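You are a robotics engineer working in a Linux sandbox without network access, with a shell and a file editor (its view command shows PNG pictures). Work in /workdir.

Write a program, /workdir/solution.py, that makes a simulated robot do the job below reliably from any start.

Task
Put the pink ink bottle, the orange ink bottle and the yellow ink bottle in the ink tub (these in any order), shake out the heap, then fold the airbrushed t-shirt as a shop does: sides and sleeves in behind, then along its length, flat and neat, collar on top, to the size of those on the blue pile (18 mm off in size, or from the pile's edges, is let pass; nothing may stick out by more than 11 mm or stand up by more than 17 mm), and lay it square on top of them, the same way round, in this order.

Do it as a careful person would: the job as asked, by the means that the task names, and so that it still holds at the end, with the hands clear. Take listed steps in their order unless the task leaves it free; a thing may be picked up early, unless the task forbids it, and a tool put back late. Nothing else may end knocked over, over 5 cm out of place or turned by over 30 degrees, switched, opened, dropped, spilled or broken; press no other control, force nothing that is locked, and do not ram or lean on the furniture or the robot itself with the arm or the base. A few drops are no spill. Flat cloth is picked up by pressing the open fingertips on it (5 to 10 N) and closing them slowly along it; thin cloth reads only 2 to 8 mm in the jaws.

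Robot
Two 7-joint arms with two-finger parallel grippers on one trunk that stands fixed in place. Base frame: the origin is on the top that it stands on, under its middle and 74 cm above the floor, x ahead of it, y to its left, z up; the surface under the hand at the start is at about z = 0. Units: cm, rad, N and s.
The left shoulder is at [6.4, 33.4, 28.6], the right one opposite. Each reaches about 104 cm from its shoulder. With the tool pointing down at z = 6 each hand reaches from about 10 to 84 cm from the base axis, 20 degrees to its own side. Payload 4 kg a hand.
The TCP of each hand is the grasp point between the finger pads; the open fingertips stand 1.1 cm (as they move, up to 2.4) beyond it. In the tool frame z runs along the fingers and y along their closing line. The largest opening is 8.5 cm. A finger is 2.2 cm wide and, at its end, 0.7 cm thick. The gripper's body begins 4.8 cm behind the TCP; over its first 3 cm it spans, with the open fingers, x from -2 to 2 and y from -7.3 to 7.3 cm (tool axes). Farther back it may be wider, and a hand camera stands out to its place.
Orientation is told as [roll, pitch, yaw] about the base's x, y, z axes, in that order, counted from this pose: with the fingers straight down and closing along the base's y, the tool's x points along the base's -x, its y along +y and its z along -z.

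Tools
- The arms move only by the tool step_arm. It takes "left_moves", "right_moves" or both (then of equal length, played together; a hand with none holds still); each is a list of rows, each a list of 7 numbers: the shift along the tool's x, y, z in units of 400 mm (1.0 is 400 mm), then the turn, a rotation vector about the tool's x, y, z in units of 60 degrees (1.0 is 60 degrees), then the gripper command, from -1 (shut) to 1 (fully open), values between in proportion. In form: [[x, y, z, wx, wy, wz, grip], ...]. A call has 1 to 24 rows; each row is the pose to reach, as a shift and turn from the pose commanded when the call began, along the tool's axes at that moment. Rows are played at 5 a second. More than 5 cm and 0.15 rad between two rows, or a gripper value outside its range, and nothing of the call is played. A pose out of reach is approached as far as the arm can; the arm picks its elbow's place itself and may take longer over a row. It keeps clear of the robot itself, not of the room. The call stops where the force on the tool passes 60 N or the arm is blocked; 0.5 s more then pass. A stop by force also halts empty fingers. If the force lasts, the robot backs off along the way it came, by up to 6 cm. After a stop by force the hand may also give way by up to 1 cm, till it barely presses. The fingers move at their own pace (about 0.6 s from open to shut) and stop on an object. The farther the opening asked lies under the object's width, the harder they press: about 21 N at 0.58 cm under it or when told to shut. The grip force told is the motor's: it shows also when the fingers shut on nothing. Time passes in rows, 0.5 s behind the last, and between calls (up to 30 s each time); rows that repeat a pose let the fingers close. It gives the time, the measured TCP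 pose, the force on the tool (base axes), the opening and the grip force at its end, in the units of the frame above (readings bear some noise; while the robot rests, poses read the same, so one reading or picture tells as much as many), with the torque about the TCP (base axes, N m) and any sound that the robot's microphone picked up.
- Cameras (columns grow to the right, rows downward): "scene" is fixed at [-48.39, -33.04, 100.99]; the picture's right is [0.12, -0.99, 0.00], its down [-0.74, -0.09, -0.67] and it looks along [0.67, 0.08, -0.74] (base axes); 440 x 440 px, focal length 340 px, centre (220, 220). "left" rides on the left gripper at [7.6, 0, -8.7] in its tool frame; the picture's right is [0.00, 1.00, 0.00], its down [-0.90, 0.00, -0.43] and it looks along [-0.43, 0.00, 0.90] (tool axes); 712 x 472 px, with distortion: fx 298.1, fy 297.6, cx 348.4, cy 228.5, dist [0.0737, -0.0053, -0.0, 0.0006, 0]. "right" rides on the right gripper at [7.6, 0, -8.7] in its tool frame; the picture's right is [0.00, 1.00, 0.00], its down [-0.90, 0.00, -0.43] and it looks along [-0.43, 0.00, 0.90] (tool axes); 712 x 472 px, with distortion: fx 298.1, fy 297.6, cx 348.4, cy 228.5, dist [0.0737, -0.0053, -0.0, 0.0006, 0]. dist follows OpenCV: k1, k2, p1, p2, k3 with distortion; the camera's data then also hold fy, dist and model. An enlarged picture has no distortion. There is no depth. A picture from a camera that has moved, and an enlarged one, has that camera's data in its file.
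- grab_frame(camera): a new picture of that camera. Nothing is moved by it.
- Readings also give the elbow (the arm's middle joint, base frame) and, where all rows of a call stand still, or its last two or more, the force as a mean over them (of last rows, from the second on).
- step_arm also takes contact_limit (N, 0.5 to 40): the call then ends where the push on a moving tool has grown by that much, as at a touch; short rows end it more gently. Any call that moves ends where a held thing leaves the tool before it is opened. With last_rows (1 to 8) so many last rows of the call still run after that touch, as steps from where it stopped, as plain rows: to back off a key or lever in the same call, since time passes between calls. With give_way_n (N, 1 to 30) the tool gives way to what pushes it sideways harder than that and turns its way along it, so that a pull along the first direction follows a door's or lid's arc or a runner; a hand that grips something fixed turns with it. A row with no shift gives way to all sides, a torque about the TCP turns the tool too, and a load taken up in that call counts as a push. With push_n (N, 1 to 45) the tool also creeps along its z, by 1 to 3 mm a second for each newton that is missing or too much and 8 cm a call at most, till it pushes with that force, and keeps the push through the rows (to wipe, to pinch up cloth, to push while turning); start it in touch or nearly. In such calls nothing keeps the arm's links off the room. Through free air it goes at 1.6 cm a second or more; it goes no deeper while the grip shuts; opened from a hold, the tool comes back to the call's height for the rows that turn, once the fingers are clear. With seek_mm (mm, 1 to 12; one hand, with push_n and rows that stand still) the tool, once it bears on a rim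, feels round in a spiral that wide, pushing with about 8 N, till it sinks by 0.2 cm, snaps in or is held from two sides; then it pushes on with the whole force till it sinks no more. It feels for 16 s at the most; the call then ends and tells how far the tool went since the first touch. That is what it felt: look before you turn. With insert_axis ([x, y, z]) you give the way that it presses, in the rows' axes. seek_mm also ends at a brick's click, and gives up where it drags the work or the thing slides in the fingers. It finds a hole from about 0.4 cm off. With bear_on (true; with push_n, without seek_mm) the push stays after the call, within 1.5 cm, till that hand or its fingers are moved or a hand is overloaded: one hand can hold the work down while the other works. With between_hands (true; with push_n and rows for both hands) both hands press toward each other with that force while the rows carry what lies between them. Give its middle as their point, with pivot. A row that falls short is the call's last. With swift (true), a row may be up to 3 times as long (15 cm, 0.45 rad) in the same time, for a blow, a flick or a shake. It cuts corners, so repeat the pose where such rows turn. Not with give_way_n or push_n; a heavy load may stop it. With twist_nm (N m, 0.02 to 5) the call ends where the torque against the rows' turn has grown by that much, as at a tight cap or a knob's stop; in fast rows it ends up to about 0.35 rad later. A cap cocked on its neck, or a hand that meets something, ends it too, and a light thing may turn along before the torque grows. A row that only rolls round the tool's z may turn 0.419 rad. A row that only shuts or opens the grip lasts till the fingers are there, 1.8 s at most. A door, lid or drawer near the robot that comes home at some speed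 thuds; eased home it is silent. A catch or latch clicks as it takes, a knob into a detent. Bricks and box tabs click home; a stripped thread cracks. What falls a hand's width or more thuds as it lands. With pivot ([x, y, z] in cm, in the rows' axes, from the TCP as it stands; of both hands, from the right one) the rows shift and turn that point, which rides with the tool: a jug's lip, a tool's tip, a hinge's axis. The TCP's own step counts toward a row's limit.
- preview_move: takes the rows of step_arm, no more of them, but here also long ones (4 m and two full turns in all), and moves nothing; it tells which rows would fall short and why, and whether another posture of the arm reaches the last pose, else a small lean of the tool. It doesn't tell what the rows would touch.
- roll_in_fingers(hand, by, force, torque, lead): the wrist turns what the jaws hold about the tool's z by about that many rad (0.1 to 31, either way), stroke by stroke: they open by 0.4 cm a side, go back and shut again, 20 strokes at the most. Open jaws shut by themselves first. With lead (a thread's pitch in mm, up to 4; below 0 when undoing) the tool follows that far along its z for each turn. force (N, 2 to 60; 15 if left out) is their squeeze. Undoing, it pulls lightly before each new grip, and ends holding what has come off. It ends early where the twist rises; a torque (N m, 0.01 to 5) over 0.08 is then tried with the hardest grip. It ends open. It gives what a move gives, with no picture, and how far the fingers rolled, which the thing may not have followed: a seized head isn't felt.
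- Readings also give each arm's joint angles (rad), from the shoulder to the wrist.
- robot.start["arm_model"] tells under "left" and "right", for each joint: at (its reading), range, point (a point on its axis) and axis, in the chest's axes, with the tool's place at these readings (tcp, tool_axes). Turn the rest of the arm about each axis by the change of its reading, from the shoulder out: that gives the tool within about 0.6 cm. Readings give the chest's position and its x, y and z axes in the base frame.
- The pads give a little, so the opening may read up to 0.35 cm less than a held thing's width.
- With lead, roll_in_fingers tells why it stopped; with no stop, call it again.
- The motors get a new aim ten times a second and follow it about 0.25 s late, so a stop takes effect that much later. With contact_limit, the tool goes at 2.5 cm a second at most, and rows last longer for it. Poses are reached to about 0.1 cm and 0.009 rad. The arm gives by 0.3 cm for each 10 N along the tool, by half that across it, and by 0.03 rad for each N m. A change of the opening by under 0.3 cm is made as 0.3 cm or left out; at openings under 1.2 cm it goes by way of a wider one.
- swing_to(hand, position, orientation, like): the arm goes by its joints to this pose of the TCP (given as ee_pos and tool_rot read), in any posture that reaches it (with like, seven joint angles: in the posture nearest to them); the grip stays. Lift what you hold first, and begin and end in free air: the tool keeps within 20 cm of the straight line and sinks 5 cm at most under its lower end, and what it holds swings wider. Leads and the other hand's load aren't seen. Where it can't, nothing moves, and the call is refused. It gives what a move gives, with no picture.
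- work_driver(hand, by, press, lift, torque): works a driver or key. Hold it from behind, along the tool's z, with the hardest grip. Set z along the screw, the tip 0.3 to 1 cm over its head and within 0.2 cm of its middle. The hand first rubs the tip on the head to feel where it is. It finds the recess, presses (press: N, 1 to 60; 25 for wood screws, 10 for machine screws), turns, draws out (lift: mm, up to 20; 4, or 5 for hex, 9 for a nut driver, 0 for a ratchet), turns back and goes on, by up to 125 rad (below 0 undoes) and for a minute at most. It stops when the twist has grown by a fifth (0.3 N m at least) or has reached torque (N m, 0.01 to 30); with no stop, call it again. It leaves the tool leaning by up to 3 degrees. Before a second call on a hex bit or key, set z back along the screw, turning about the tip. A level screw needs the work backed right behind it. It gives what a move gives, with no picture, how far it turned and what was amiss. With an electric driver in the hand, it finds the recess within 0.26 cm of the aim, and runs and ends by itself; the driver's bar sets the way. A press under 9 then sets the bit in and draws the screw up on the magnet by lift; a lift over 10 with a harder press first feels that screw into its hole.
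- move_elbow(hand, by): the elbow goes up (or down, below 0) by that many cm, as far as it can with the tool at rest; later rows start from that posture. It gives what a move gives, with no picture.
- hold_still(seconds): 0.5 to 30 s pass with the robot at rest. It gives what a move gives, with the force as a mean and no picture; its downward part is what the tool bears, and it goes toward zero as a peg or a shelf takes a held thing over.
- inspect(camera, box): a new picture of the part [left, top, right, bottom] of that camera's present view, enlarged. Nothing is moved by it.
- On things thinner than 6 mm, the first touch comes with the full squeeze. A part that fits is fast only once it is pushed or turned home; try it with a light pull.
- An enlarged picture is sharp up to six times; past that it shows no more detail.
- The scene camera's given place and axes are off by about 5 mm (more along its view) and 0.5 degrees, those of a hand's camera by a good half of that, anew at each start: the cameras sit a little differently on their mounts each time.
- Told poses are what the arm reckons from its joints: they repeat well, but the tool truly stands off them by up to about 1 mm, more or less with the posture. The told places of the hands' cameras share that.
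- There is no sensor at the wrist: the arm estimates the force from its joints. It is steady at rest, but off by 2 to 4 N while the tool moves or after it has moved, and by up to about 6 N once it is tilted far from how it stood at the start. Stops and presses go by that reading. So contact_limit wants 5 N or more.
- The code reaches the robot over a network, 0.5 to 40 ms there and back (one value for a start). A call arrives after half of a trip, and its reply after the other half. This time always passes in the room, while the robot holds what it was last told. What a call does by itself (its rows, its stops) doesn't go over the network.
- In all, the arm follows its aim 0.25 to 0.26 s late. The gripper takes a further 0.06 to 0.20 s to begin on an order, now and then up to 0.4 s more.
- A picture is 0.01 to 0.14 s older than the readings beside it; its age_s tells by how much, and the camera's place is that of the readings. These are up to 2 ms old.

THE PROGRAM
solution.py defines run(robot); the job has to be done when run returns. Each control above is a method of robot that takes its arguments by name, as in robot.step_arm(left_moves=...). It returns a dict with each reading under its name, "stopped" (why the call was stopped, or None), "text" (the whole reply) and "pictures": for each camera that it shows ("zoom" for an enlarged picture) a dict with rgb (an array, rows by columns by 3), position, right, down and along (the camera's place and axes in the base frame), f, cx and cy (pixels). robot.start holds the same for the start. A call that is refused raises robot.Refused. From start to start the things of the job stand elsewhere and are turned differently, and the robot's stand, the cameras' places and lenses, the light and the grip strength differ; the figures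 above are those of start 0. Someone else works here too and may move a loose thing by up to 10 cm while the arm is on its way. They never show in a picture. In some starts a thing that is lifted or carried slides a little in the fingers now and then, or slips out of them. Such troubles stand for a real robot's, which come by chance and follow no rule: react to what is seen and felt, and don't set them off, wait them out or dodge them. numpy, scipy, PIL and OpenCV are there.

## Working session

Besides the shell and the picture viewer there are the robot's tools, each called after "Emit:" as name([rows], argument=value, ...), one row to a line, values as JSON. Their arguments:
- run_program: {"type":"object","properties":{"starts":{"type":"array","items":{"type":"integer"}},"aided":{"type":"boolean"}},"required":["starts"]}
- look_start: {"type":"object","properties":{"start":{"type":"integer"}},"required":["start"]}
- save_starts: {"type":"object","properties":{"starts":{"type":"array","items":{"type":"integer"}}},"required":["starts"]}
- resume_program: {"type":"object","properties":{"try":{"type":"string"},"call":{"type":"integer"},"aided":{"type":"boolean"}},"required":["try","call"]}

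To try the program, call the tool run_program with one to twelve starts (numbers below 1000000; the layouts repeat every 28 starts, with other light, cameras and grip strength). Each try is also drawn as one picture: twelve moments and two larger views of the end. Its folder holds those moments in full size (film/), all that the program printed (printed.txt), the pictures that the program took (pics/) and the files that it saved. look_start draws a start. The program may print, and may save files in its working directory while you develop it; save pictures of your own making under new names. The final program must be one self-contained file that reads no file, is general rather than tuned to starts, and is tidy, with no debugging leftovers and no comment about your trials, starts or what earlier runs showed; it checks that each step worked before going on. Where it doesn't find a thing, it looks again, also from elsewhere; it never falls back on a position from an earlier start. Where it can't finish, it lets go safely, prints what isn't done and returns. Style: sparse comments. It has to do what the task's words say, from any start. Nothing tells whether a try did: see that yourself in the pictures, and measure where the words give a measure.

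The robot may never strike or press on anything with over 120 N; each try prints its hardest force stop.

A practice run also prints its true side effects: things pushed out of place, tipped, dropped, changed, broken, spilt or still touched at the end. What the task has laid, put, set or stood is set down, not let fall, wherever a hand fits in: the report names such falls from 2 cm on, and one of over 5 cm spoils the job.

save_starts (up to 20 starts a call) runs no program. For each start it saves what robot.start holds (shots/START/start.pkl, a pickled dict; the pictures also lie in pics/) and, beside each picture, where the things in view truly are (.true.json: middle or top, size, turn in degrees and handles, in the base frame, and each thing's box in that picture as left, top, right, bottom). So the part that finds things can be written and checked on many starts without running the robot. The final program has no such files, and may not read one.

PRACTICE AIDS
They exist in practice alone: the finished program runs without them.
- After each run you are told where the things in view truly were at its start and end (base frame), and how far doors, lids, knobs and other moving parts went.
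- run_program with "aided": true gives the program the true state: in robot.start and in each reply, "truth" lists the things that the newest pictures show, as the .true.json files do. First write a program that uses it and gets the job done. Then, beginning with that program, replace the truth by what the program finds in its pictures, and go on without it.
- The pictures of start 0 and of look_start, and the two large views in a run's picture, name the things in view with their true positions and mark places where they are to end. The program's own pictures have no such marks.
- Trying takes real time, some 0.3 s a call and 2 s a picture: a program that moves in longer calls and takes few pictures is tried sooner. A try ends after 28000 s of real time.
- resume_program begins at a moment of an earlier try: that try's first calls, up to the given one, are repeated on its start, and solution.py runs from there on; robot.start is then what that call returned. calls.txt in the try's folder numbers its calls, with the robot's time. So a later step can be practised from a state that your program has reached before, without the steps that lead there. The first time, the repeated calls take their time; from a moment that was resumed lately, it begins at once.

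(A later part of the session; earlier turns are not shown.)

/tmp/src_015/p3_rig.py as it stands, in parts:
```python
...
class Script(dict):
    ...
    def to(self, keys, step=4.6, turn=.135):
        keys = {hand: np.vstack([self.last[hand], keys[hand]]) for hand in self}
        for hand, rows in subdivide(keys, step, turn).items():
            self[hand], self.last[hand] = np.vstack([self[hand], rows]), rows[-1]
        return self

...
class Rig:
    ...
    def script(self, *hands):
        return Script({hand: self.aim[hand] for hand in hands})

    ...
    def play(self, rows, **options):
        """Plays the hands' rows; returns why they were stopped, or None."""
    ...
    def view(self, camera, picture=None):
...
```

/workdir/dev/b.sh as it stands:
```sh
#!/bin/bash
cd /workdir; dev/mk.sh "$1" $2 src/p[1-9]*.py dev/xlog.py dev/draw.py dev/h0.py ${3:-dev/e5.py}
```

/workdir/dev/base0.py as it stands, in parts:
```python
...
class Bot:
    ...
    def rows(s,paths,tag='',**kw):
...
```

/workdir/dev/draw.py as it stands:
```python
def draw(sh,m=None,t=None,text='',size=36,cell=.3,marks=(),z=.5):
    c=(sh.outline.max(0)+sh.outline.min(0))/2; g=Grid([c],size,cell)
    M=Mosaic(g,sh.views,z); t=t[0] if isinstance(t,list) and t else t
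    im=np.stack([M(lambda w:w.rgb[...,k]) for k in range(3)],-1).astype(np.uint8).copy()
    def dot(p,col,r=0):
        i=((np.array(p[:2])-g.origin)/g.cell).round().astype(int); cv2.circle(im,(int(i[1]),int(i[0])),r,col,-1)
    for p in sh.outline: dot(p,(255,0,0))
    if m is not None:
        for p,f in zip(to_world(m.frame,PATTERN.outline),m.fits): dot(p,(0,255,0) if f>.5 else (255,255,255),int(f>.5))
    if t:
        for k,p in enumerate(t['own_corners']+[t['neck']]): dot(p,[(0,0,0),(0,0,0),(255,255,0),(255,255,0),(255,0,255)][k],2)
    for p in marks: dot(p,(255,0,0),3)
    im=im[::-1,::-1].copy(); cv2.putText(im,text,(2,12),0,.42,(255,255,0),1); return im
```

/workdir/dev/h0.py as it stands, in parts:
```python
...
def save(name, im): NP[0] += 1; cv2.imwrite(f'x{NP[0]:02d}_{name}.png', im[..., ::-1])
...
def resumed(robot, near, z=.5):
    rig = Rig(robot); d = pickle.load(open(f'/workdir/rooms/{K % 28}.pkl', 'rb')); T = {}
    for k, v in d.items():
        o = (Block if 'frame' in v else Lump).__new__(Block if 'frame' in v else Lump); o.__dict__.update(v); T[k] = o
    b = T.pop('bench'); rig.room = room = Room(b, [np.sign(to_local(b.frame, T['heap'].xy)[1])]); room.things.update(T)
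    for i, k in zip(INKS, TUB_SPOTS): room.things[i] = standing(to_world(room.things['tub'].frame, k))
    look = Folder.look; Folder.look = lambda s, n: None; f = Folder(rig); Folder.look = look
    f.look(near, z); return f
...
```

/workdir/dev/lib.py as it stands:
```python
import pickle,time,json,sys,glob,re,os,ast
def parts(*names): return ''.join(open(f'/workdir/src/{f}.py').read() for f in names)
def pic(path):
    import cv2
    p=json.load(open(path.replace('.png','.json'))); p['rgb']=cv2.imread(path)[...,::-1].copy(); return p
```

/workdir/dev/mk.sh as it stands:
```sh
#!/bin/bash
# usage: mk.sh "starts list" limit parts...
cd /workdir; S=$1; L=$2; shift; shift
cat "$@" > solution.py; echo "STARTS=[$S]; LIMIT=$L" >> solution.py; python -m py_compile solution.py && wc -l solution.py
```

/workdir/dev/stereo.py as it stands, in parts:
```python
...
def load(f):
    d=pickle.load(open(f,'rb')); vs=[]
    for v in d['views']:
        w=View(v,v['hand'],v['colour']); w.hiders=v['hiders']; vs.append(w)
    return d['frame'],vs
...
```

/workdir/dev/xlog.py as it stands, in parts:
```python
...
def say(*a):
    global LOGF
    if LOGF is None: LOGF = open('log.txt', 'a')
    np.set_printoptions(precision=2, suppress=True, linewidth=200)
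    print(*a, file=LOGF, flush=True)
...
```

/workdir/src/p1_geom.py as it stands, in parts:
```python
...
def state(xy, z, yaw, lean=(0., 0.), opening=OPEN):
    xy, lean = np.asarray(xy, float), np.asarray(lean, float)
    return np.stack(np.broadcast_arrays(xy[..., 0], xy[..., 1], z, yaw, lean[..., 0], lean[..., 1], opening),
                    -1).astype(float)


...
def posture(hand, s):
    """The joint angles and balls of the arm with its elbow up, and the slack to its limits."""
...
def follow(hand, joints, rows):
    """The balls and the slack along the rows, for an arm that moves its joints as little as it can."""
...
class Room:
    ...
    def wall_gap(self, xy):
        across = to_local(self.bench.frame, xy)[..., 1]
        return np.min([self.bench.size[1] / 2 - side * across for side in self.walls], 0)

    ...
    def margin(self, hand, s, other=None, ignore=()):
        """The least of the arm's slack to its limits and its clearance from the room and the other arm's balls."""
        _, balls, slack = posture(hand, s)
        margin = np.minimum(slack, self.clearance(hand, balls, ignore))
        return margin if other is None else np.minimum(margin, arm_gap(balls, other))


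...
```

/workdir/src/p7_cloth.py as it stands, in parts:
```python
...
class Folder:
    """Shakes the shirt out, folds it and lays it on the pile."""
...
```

View /tmp/a.png

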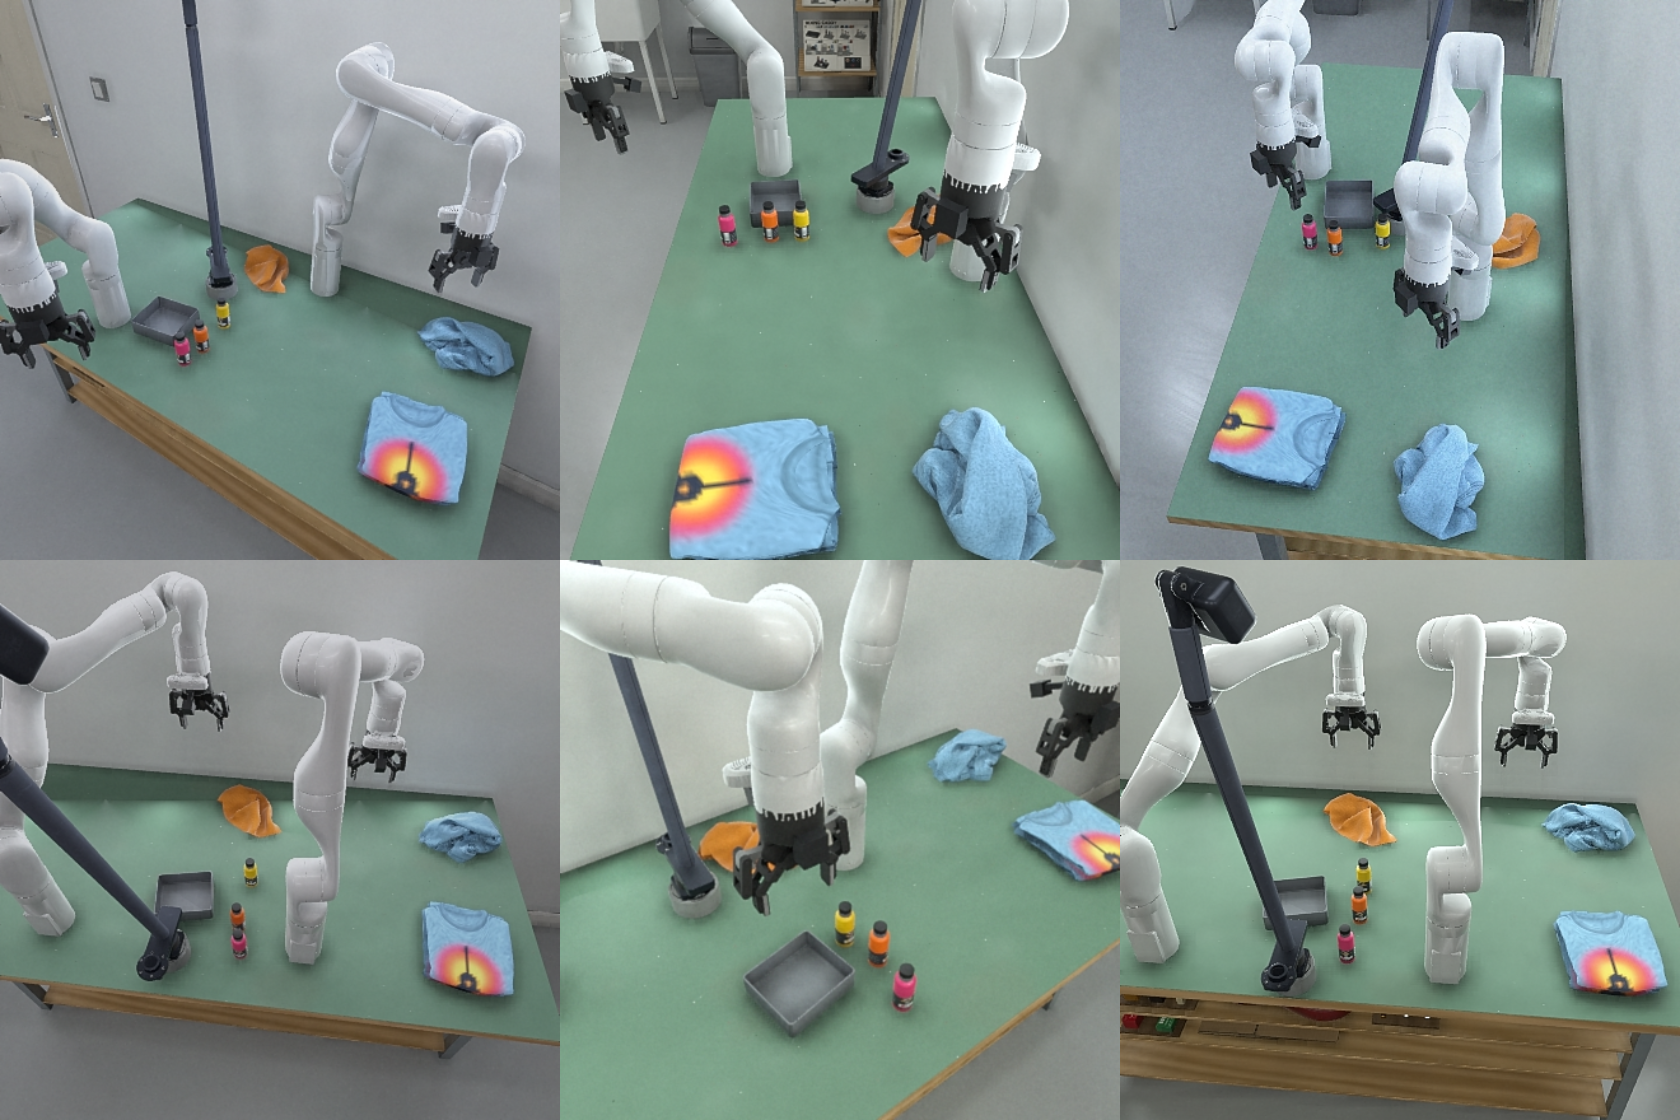

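```bash
cd /workdir; grep -v grab runs/008_start3/log.txt | grep -E "##|STOP|\[1[67][0-9] " | cut -c1-260 | head -60; tail -5 runs/008_start3/printed.txt | cut -c1-600; python - <<'E'
import pickle,numpy as np
d=pickle.load(open('/workdir/runs/008_start3/room.pkl','rb'))
for k,v in d.items(): print(k,{a:np.round(b,1).tolist() for a,b in v.items() if a!='reach'})
E
cat > dev/e11.py <<'E'
def run(robot):
    try:
        Folder.look = lambda s, *n: None
        f = resumed(robot, None); rig = f.rig; h = 'left'
        def show():
            say('Q', rig.reading[h + '_joint angles'], rig.reading[h + '_elbow'], rig.room.wall_gap(np.array(rig.reading[h + '_elbow'])), posture(h, rig.aim[h])[0], rig.aim[h])
        show(); goal = state([34.1, 52.2], 26., .6, [.1, .1]); rows = rig.script(h).to({h: goal})
        b, sl = follow(h, rig.reading[h + '_joint angles'], rows[h]); say(rig.room.wall_gap(b[:, 4]), sl, rig.margin(rows, drift=True), rig.margin(rows))
        for r in rows[h]: rig.play({h: r[None]}); show()
        save('s', rig.view('scene').rgb)
    except Exception as e:
        say(traceback.format_exc()); print('error', repr(e)[:150])
E
sed -i 's/look = Folder.look; Folder.look = lambda s, n: None/look = Folder.look; Folder.look = lambda s, *n: None/' dev/h0.py; dev/b.sh 24 9999 dev/e11.py
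```

```text
## V {'opening': 4.0, 'fold_opening': 4.0, 'sweep': 3.0, 'direct': True, 'half': 'one', 'press': 0.25, 'open': 100, 'steps': 3}
## THINGS {'mast': [-2.0, 0.0], 'left': [6.0, 33.0], 'right': [6.0, -33.0], 'rag 3': [-6.5, 16.4], 'pile': [32.6, 81.4], 'heap': [-9.1, 87.2], 'tub': [30.5, 7.0], 'pink': [43.0, 20.2], 'orange': [33.2, 21.5], 'yellow': [26.3, 19.7]}
[31 t=74.3 R=109] step 11 {'contact_limit': 6} |l [33.42, 4.04, 7.34] F[-1.0, -0.9, -0.3] w3.56 STOP stopped in row 8 (left hand): the force on the tool changed by as much as was asked; the commanded pose now li
[42 t=89.9 R=132] step 11 {'contact_limit': 6} |l [32.28, 10.76, 7.44] F[-2.0, -0.6, 0.9] w3.52 STOP stopped in row 8 (left hand): the force on the tool changed by as much as was asked; the commanded pose now li
[55 t=115.4 R=173] step 11 {'contact_limit': 6} |r [28.07, 6.51, 7.4] F[0.3, -0.4, 0.3] w3.52 STOP stopped in row 9 (right hand): the force on the tool changed by as much as was asked; the commanded pose now l
## BOTTLES DONE R=179 57
## LOOK 1 call 60 area 354 score 29 print 0 frame [-0.57 98.16 -1.37] {'own_corners': [[-12.0, 89.9, 0.2], [-7.5, 83.9, 0.1], [-8.4, 74.4, 0.8], [-14.2, 81.9, 1.3]], 'neck': [-8.5, 73.5, 0.4], 'lies_open': 0.19, 'top_z': 8.6, 'size': None}
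## R=379 line [-12.04  74.88] 0.44
## LOOK 3 call 75 area 643 score 44 print 0 frame [ 2.74 61.92  5.33] {'own_corners': [[2.6, 60.2, 2.0], [5.4, 62.9, 0.2], [22.3, 50.8, 0.7], [23.7, 47.8, 0.4]], 'neck': [29.9, 38.4, 0.7], 'lies_open': 0.34, 'top_z': 5.6, 'size': None}
## R=550 did line
## R=642 line [ 2.94 60.16] 0.52
## LOOK 5 call 90 area 569 score 34 print 0 frame [50.73 37.69  2.43] {'own_corners': [[45.6, 25.6, 2.5], [28.8, 39.2, 0.2], [11.0, 65.9, 0.9], [21.4, 56.3, 2.3]], 'neck': [8.9, 54.9, 0.9], 'lies_open': 0.32, 'top_z': 4.9, 'size': None}
## R=811 did line
## R=812 lay 10.051330553166258 [15.   40.5   3.14] 41.0 38.0 55.0 {'right': array([42.36, 25.82,  2.33, -0.06,  0.15, -0.01,  4.  ]), 'left': array([12.18, 64.83,  2.22,  2.05,  0.  , -0.  ,  4.  ])}
## LOOK 7 call 109 area 1055 score 58 print 0 frame [-6.99 26.9   0.55] {'own_corners': [[12.8, 9.4, 2.1], [32.3, 33.8, 1.7], [14.6, 66.3, 2.5], [38.7, 24.8, 0.4]], 'neck': [34.1, 52.2, 0.2], 'lies_open': 0.58, 'top_z': 3.1, 'size': None}
## R=1120 did chord
## R=1120 unplanned plan_side that corner does not show
## R=1120 unplanned plan_side that corner does not show
## R=1122 lay 17.66947524159374 [19.   38.5   3.14] 31.661683634354674 41.66011004520352 41.523895475685876 {'right': array([12.85, 11.75,  2.22,  1.44, -0.  , -0.  ,  4.  ]), 'left': array([36.39, 36.98,  2.22,  0.26, -0.  , -0.  ,  4.  ])}
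## LOOK 9 call 125 area 1318 score 45 print 134 frame [30.22 16.75  1.61] {'own_corners': [[15.7, 17.1, 0.8], [37.7, 17.2, 0.2], [49.4, 53.0, 0.1], [28.5, 53.7, 0.9]], 'neck': [31.8, 63.4, 0.2], 'lies_open': 0.7, 'top_z': 3.3, 'size': None}
## R=1445 did side
## R=1445 unplanned plan_chord the shirt is out of reach
## R=1446 lay 6.648424916154123 [15.   40.5   3.14] 41.0 38.0 55.0 {'right': array([14.3 , 18.07,  2.39,  1.3 ,  0.12,  0.43,  4.  ]), 'left': array([49.6 , 52.44,  2.22,  0.53, -0.  , -0.  ,  4.  ])}
## LOOK 11 call 142 area 1061 score 72 print 0 frame [-2.6  25.91  0.7 ] {'own_corners': [[14.4, 13.3, 0.8], [34.5, 36.1, 0.6], [16.5, 68.1, 1.0], [42.9, 30.3, 0.6]], 'neck': [33.7, 56.7, 0.2], 'lies_open': 0.59, 'top_z': 2.7, 'size': None}
## R=1736 did chord
## R=1736 unplanned plan_side that corner does not show
## R=1736 unplanned plan_side that corner does not show
## R=1737 lay 17.550426695155704 [19.   38.5   3.14] 31.661683634354674 41.66011004520352 41.523895475685876 {'right': array([13.94, 14.76,  2.36,  1.39,  0.04,  0.22,  4.  ]), 'left': array([39.22, 42.34,  2.22,  0.41, -0.  , -0.  ,  4.  ])}
## LOOK 13 call 159 area 1097 score 58 print 32 frame [16.7  45.86 -0.03] {'own_corners': [[18.0, 18.3, 1.9], [33.1, 35.6, 0.2], [48.7, 52.7, 0.1], [28.8, 53.5, 1.0]], 'neck': [30.9, 63.5, 0.2], 'lies_open': 0.6, 'top_z': 3.6, 'size': None}
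## R=2066 did side
## R=2066 unplanned plan_side that shoulder does not show
## R=2066 unplanned plan_side that corner does not show
## R=2066 unplanned plan_side that shoulder does not show
## R=2066 unplanned plan_side that corner does not show
## R=2066 unplanned plan_chord the shirt is out of reach
## R=2068 lay 9.217718756961466 [15.   40.5   3.14] 41.0 38.0 55.0 {'right': array([18.18, 20.39,  2.33, -1.33, -0.04,  0.15,  4.  ]), 'left': array([48.99, 54.26,  2.22,  0.52, -0.  , -0.  ,  4.  ])}
[160 t=393.9 R=2072] step 10  |r [18.24, 20.37, 11.31] F[0.1, -0.5, 0.0] w4.04 
[161 t=395.8 R=2075] swin  {'hand': 'right'} |r [18.25, 20.42, 11.28] F[1.2, -1.7, -0.4] w4.04 
[162 t=397.8 R=2077] step 7  |l [49.08, 54.4, 11.16] F[-0.7, -0.2, -1.3] w4.04 
[164 t=399.0 R=2083] step 3  |l [49.05, 54.22, 2.81] F[-0.6, 0.5, -0.8] w4.04 |r [18.14, 20.41, 2.96] F[0.8, -1.0, 0.2] w4.04 
[165 t=410.7 R=2215] step 8  |l [49.26, 54.18, 2.75] F[1.4, -2.9, 9.1] w0.44 |r [18.13, 20.44, 2.52] F[1.0, -0.9, 3.9] w0.48 
[166 t=411.9 R=2229] step 1  |l [48.97, 54.28, 3.68] F[-0.1, -0.4, -0.8] w0.4 |r [18.08, 20.35, 3.76] F[1.5, -0.5, -0.3] w0.36 
[167 t=416.9 R=2281] step 18  |l [55.95, 63.42, 50.81] F[0.5, -2.0, -1.0] w0.4 |r [55.86, 17.5, 50.85] F[1.3, -0.9, 0.0] w0.32 
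[168 t=419.4 R=2305] step 10 {'contact_limit': 5.0} |l [55.97, 68.05, 50.81] F[0.8, -3.4, 0.3] w0.4 |r [55.9, 12.91, 50.85] F[0.5, 1.3, -0.2] w0.32 
[169 t=422.6 R=2338] step 8 {'swift': True} |l [55.96, 68.03, 50.78] F[-2.0, -3.8, -0.8] w0.4 |r [55.87, 12.89, 50.86] F[-0.8, 0.2, -1.3] w0.32 
[171 t=426.7 R=2384] step 17  |l [16.06, 68.0, 3.32] F[-0.8, -1.7, -0.6] w0.4 |r [15.83, 13.55, 5.05] F[0.9, 0.2, 2.0] w0.32 STOP stopped in row 17 (right hand): the force on the tool passed its limit at 60 N (the readings are from after th
## R=2384 trouble stopped in row 17 (right hand): the force on the tool passed its limit at 60 N (the readings are from after the stop); the commanded pose is now the measured one
[172 t=427.4 R=2393] step 1  |l [16.17, 67.99, 3.33] F[-0.9, -1.4, -0.5] w0.4 |r [15.78, 13.76, 4.83] F[-5.0, -6.9, 30.4] w0.32 
[173 t=430.4 R=2425] step 7  |l [16.15, 67.98, 15.52] F[-0.4, -0.5, -2.1] w8.52 
[174 t=431.1 R=2433] step 1  |r [15.85, 13.89, 4.82] F[-3.8, -5.2, 29.3] w0.32 
[175 t=432.1 R=2445] step 3 {'contact_limit': 7} |r [15.96, 13.83, 4.85] F[0.2, -2.5, 3.2] w0.32 STOP stopped in row 2 (right hand): the force on the tool changed by as much as was asked; the commanded pose now l
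[176 t=436.0 R=2469] step 7  |r [16.1, 13.78, 15.32] F[0.6, -1.8, -0.3] w8.52 
[177 t=440.4 R=2474] step 16  |l [40.02, 33.01, 50.08] F[-1.3, -0.3, 0.5] w8.52 
## LOOK 15 call 183 area 927 score 45 print 9 frame [-10.38  29.51   0.39] {'own_corners': [[15.7, 10.9, 0.8], [31.3, 32.0, 1.1], [14.8, 64.1, 0.5], [34.2, 27.7, 0.1]], 'neck': [30.5, 54.0, 0.2], 'lies_open': 0.49, 'top_z': 3.4, 'size': None}
## TIME UP
time up
mast {'frame': [-2.0, 0.0, 0.0], 'size': [12.0, 2.0], 'height': 12.5, 'radius': 3.5}
left {'frame': [6.0, 33.0, 0.0], 'size': [0.0, 0.0], 'height': 28.0, 'radius': 5.2}
right {'frame': [6.0, -33.0, 0.0], 'size': [0.0, 0.0], 'height': 28.0, 'radius': 5.2}
rag 3 {'xy': [-6.5, 16.4], 'height': 5.5}
pile {'frame': [32.6, 81.4, 3.0], 'size': [23.5, 22.0], 'height': 4.3, 'radius': 0.0}
heap {'xy': [-9.1, 87.2], 'height': 9.0}
tub {'frame': [30.5, 7.0, 1.7], 'size': [15.0, 13.0], 'height': 4.5, 'radius': 0.0}
pink {'frame': [43.0, 20.2, 0.0], 'size': [0.0, 0.0], 'height': 10.3, 'radius': 1.8}
orange {'frame': [33.2, 21.5, 0.0], 'size': [0.0, 0.0], 'height': 10.3, 'radius': 1.8}
yellow {'frame': [26.3, 19.7, 0.0], 'size': [0.0, 0.0], 'height': 10.3, 'radius': 1.8}
bench {'frame': [15.0, 16.2, 1.6], 'size': [163.5, 80.0], 'height': 0.0, 'radius': 0.0}
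2190 solution.py
```

Emit:
resume_program(try="015_start24", call=289, aided=true)

```text
start 24: the program ran to its end; ended at 664 s after 5 calls; force stops 0; side effects: none; picture: runs/019_start24/film.png
truly, at the start (base frame, cm): pink ink bottle middle [28.6, -13.3, 5.0], turned 35.0 degrees; ink tub inside top [13.2, -17.6, 0.4], turned 52.0 degrees; orange ink bottle middle [25.0, -8.2, 5.0], turned 24.0 degrees; yellow ink bottle middle [16.5, -1.3, 5.0], turned 59.0 degrees; airbrushed t-shirt middle [42.4, 62.4, 3.2], its own corners (two of the hem, then the upper outer ends) [[43.8, 68.4, 0.2], [41.0, 61.3, 0.1], [32.4, 57.2, 0.8], [35.9, 66.1, 1.3]], the middle of its top edge [31.6, 56.9, 0.4], 19% lying open; folded t-shirt middle [66.2, 34.1, 3.1], turned 56.0 degrees; folded t-shirt middle [64.5, 34.0, 1.0], turned 54.0 degrees
truly, at the end (base frame, cm): pink ink bottle middle [17.4, -16.5, 5.4], turned 23.0 degrees; ink tub inside top [13.2, -17.6, 0.4], turned 52.0 degrees; orange ink bottle middle [11.6, -16.0, 5.4], turned 50.0 degrees; yellow ink bottle middle [13.3, -21.6, 5.4], turned 96.0 degrees; airbrushed t-shirt middle [43.3, -5.6, 1.0], its own corners (two of the hem, then the upper outer ends) [[56.2, -5.3, 0.6], [51.0, 6.0, 1.2], [46.8, -6.1, 2.4], [47.4, -5.9, 0.7]], the middle of its top edge [54.1, 0.0, 0.2], 30% lying open; ink tub middle [13.2, -17.6, 2.3], turned 52.0 degrees; folded t-shirt middle [66.2, 34.1, 3.1], turned 56.0 degrees; folded t-shirt middle [64.5, 34.0, 1.0], turned 54.0 degrees
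```

```bash
cd /workdir; cat runs/019_start24/log.txt | cut -c1-260
```

```text
Q [0.538, -0.08, 0.387, 2.314, 0.312, 0.728, -1.452] [3.58, 35.09, 70.49] 12.720837904835182 [ 0.13 -0.06 -0.    2.3   0.26  0.72 -1.4 ] [34.5  34.6  21.18  1.09  0.22  0.15  8.5 ]
[12.33 12.71 14.3  17.18] [ 6.84  8.59 10.79 13.4 ] [3.83 4.21 5.8  8.68] [5.42 6.27 7.18 7.75]
[1 t=660.5 R=157] step 1  |l [34.5, 38.99, 22.45] F[-0.7, -0.2, 0.8] w8.53 
Q [0.707, -0.127, 0.724, 2.272, 0.302, 0.789, -1.136] [2.7, 36.71, 70.41] 10.953070951868817 [-0.08 -0.07  0.    2.26  0.17  0.76 -0.99] [34.45 39.   22.42  0.96  0.19  0.13  8.5 ]
[2 t=661.3 R=158] step 1  |l [34.3, 43.36, 23.6] F[-1.9, 1.0, -1.2] w8.53 
Q [0.852, -0.166, 1.014, 2.211, 0.311, 0.859, -0.864] [2.4, 38.29, 70.22] 9.623710203238112 [-0.28 -0.06  0.    2.19  0.1   0.83 -0.63] [34.3  43.38 23.59  0.85  0.16  0.12  8.5 ]
[3 t=662.3 R=160] step 1  |l [34.17, 47.78, 24.74] F[0.8, 0.9, -0.1] w8.53 
Q [1.056, -0.232, 1.307, 2.129, 0.375, 0.949, -0.661] [2.42, 41.41, 69.69] 7.431679181559815 [-0.44 -0.02  0.    2.1   0.06  0.89 -0.32] [34.19 47.79 24.77  0.72  0.13  0.11  8.5 ]
[4 t=664.1 R=162] step 1  |l [34.13, 51.02, 25.85] F[0.5, 1.8, 0.5] w8.53 STOP stopped in row 1 (left hand): the arm was blocked (upper arm on something outside); the commanded pose is now 
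Q [1.11, -0.23, 1.431, 2.059, 0.389, 1.002, -0.497] [3.01, 41.61, 69.7] 7.707450826222562 [-0.5   0.01  0.    2.03  0.09  0.94 -0.18] [34.13 51.02 25.85  0.64  0.1   0.14  8.5 ]
[5 t=664.1 R=163] grab  {'camera': 'scene'} 
```

```bash
cd /workdir; ls runs/008_start3/film; python - <<'E'
import cv2,numpy as np,glob
fs=sorted(glob.glob('/workdir/runs/008_start3/film/*.png'))[-3:]+sorted(glob.glob('/workdir/runs/008_start3/x1[45]*.png'))+sorted(glob.glob('/workdir/runs/008_start3/pics/*.png'),key=lambda f:int(f.split('/')[-1].split('_')[0]))[-3:]
print(fs)
ims=[cv2.resize(cv2.imread(f),(440,400)) for f in fs]; ims+=[0*ims[0]]*(8-len(ims))
cv2.imwrite('/tmp/a.png',np.vstack([np.hstack(ims[:4]),np.hstack(ims[4:8])]))
E
grep -n "171 t" runs/008_start3/log.txt | cut -c1-600; cat dev/t_follow.py | head -30
```

```text
00_0s.png
01_31s.png
02_56s.png
03_93s.png
04_128s.png
05_153s.png
06_179s.png
07_216s.png
08_255s.png
09_330s.png
10_389s.png
11_452s.png
['/workdir/runs/008_start3/film/09_330s.png', '/workdir/runs/008_start3/film/10_389s.png', '/workdir/runs/008_start3/film/11_452s.png', '/workdir/runs/008_start3/x14_hang.png', '/workdir/runs/008_start3/x15_look.png', '/workdir/runs/008_start3/pics/210_left.png', '/workdir/runs/008_start3/pics/211_scene.png', '/workdir/runs/008_start3/pics/215_right.png']
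204:[171 t=426.7 R=2384] step 17  |l [16.06, 68.0, 3.32] F[-0.8, -1.7, -0.6] w0.4 |r [15.83, 13.55, 5.05] F[0.9, 0.2, 2.0] w0.32 STOP stopped in row 17 (right hand): the force on the tool passed its limit at 60 N (the readings are from after th
import sys; sys.path.insert(0,'dev')
from lib import *
exec(parts('p1_geom'))
np.set_printoptions(precision=2,suppress=True,linewidth=200)
E=[];t=time.time();n=0;Q=[]
for s in (8,5,1):
    for d in pickle.load(open(f'runs/006_start{s}/data.pkl','rb')):
        if d[-1]: continue
        h,a,rows,q0,q1,e=d[:6]
        b,sl=follow(h,q0,np.array(rows)); E.append(norm(b[-1,4]-e)); n+=len(rows)
        q,bb,_=posture(h,np.array(rows)[-1]); b2,_=follow(h,q,np.array(rows)[-1:]); Q.append(norm(b2[0,4]-bb[4]))
print(len(E),np.percentile(E,[50,90,99]),(time.time()-t)/n,max(Q))
# subdivide step check
rng=np.random.default_rng(0); w=0
for i in range(300):
    k=state(rng.normal(size=(2,2))*3,0,rng.normal(size=2)*1.5,rng.uniform(-1.1,1.1,size=(2,2)))
    r=np.vstack([k[0],subdivide({'l':k})['l']]); R=Rotation.from_matrix(tool_axes(r)); w=max(w,(R[:-1].inv()*R[1:]).magnitude().max())
print(w)
```

View /tmp/a.png

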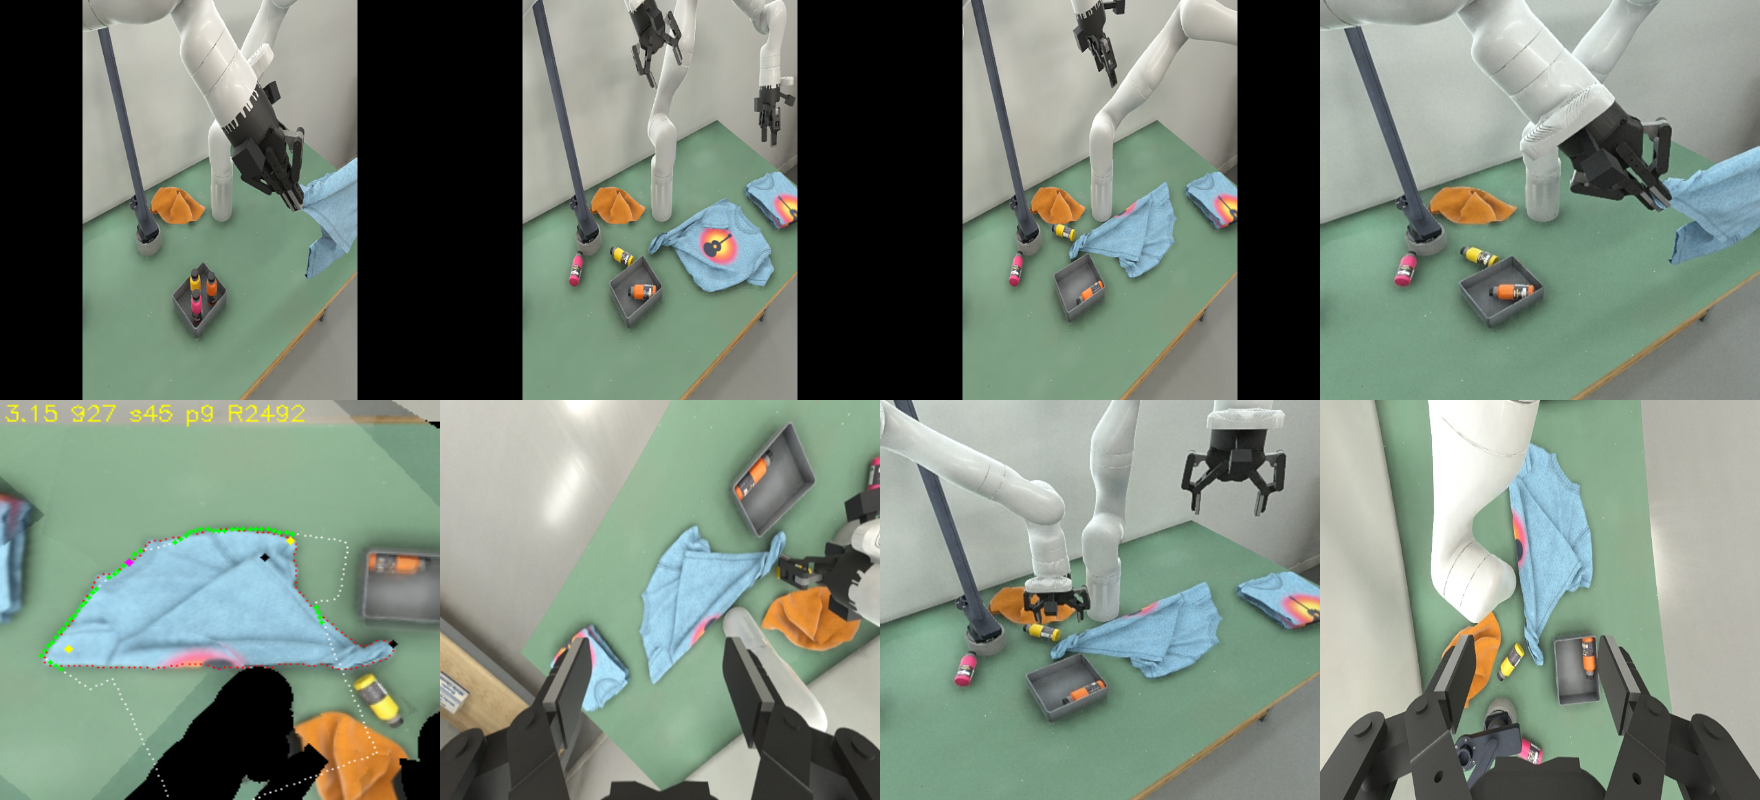

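```bash
cd /workdir; ls; wc -l src/*; cat dev/b.sh
```

```text
__pycache__
dev
pics
rooms
runs
shots
solution.py
src
start0
   310 src/p1_geom.py
   233 src/p2_vision.py
   300 src/p3_rig.py
   274 src/p4_things.py
   152 src/p5_shirt.py
   253 src/p6_plan.py
   534 src/p7_cloth.py
  2056 total
#!/bin/bash
cd /workdir; dev/mk.sh "$1" $2 src/p[1-9]*.py dev/xlog.py dev/draw.py dev/h0.py ${3:-dev/e5.py}
```

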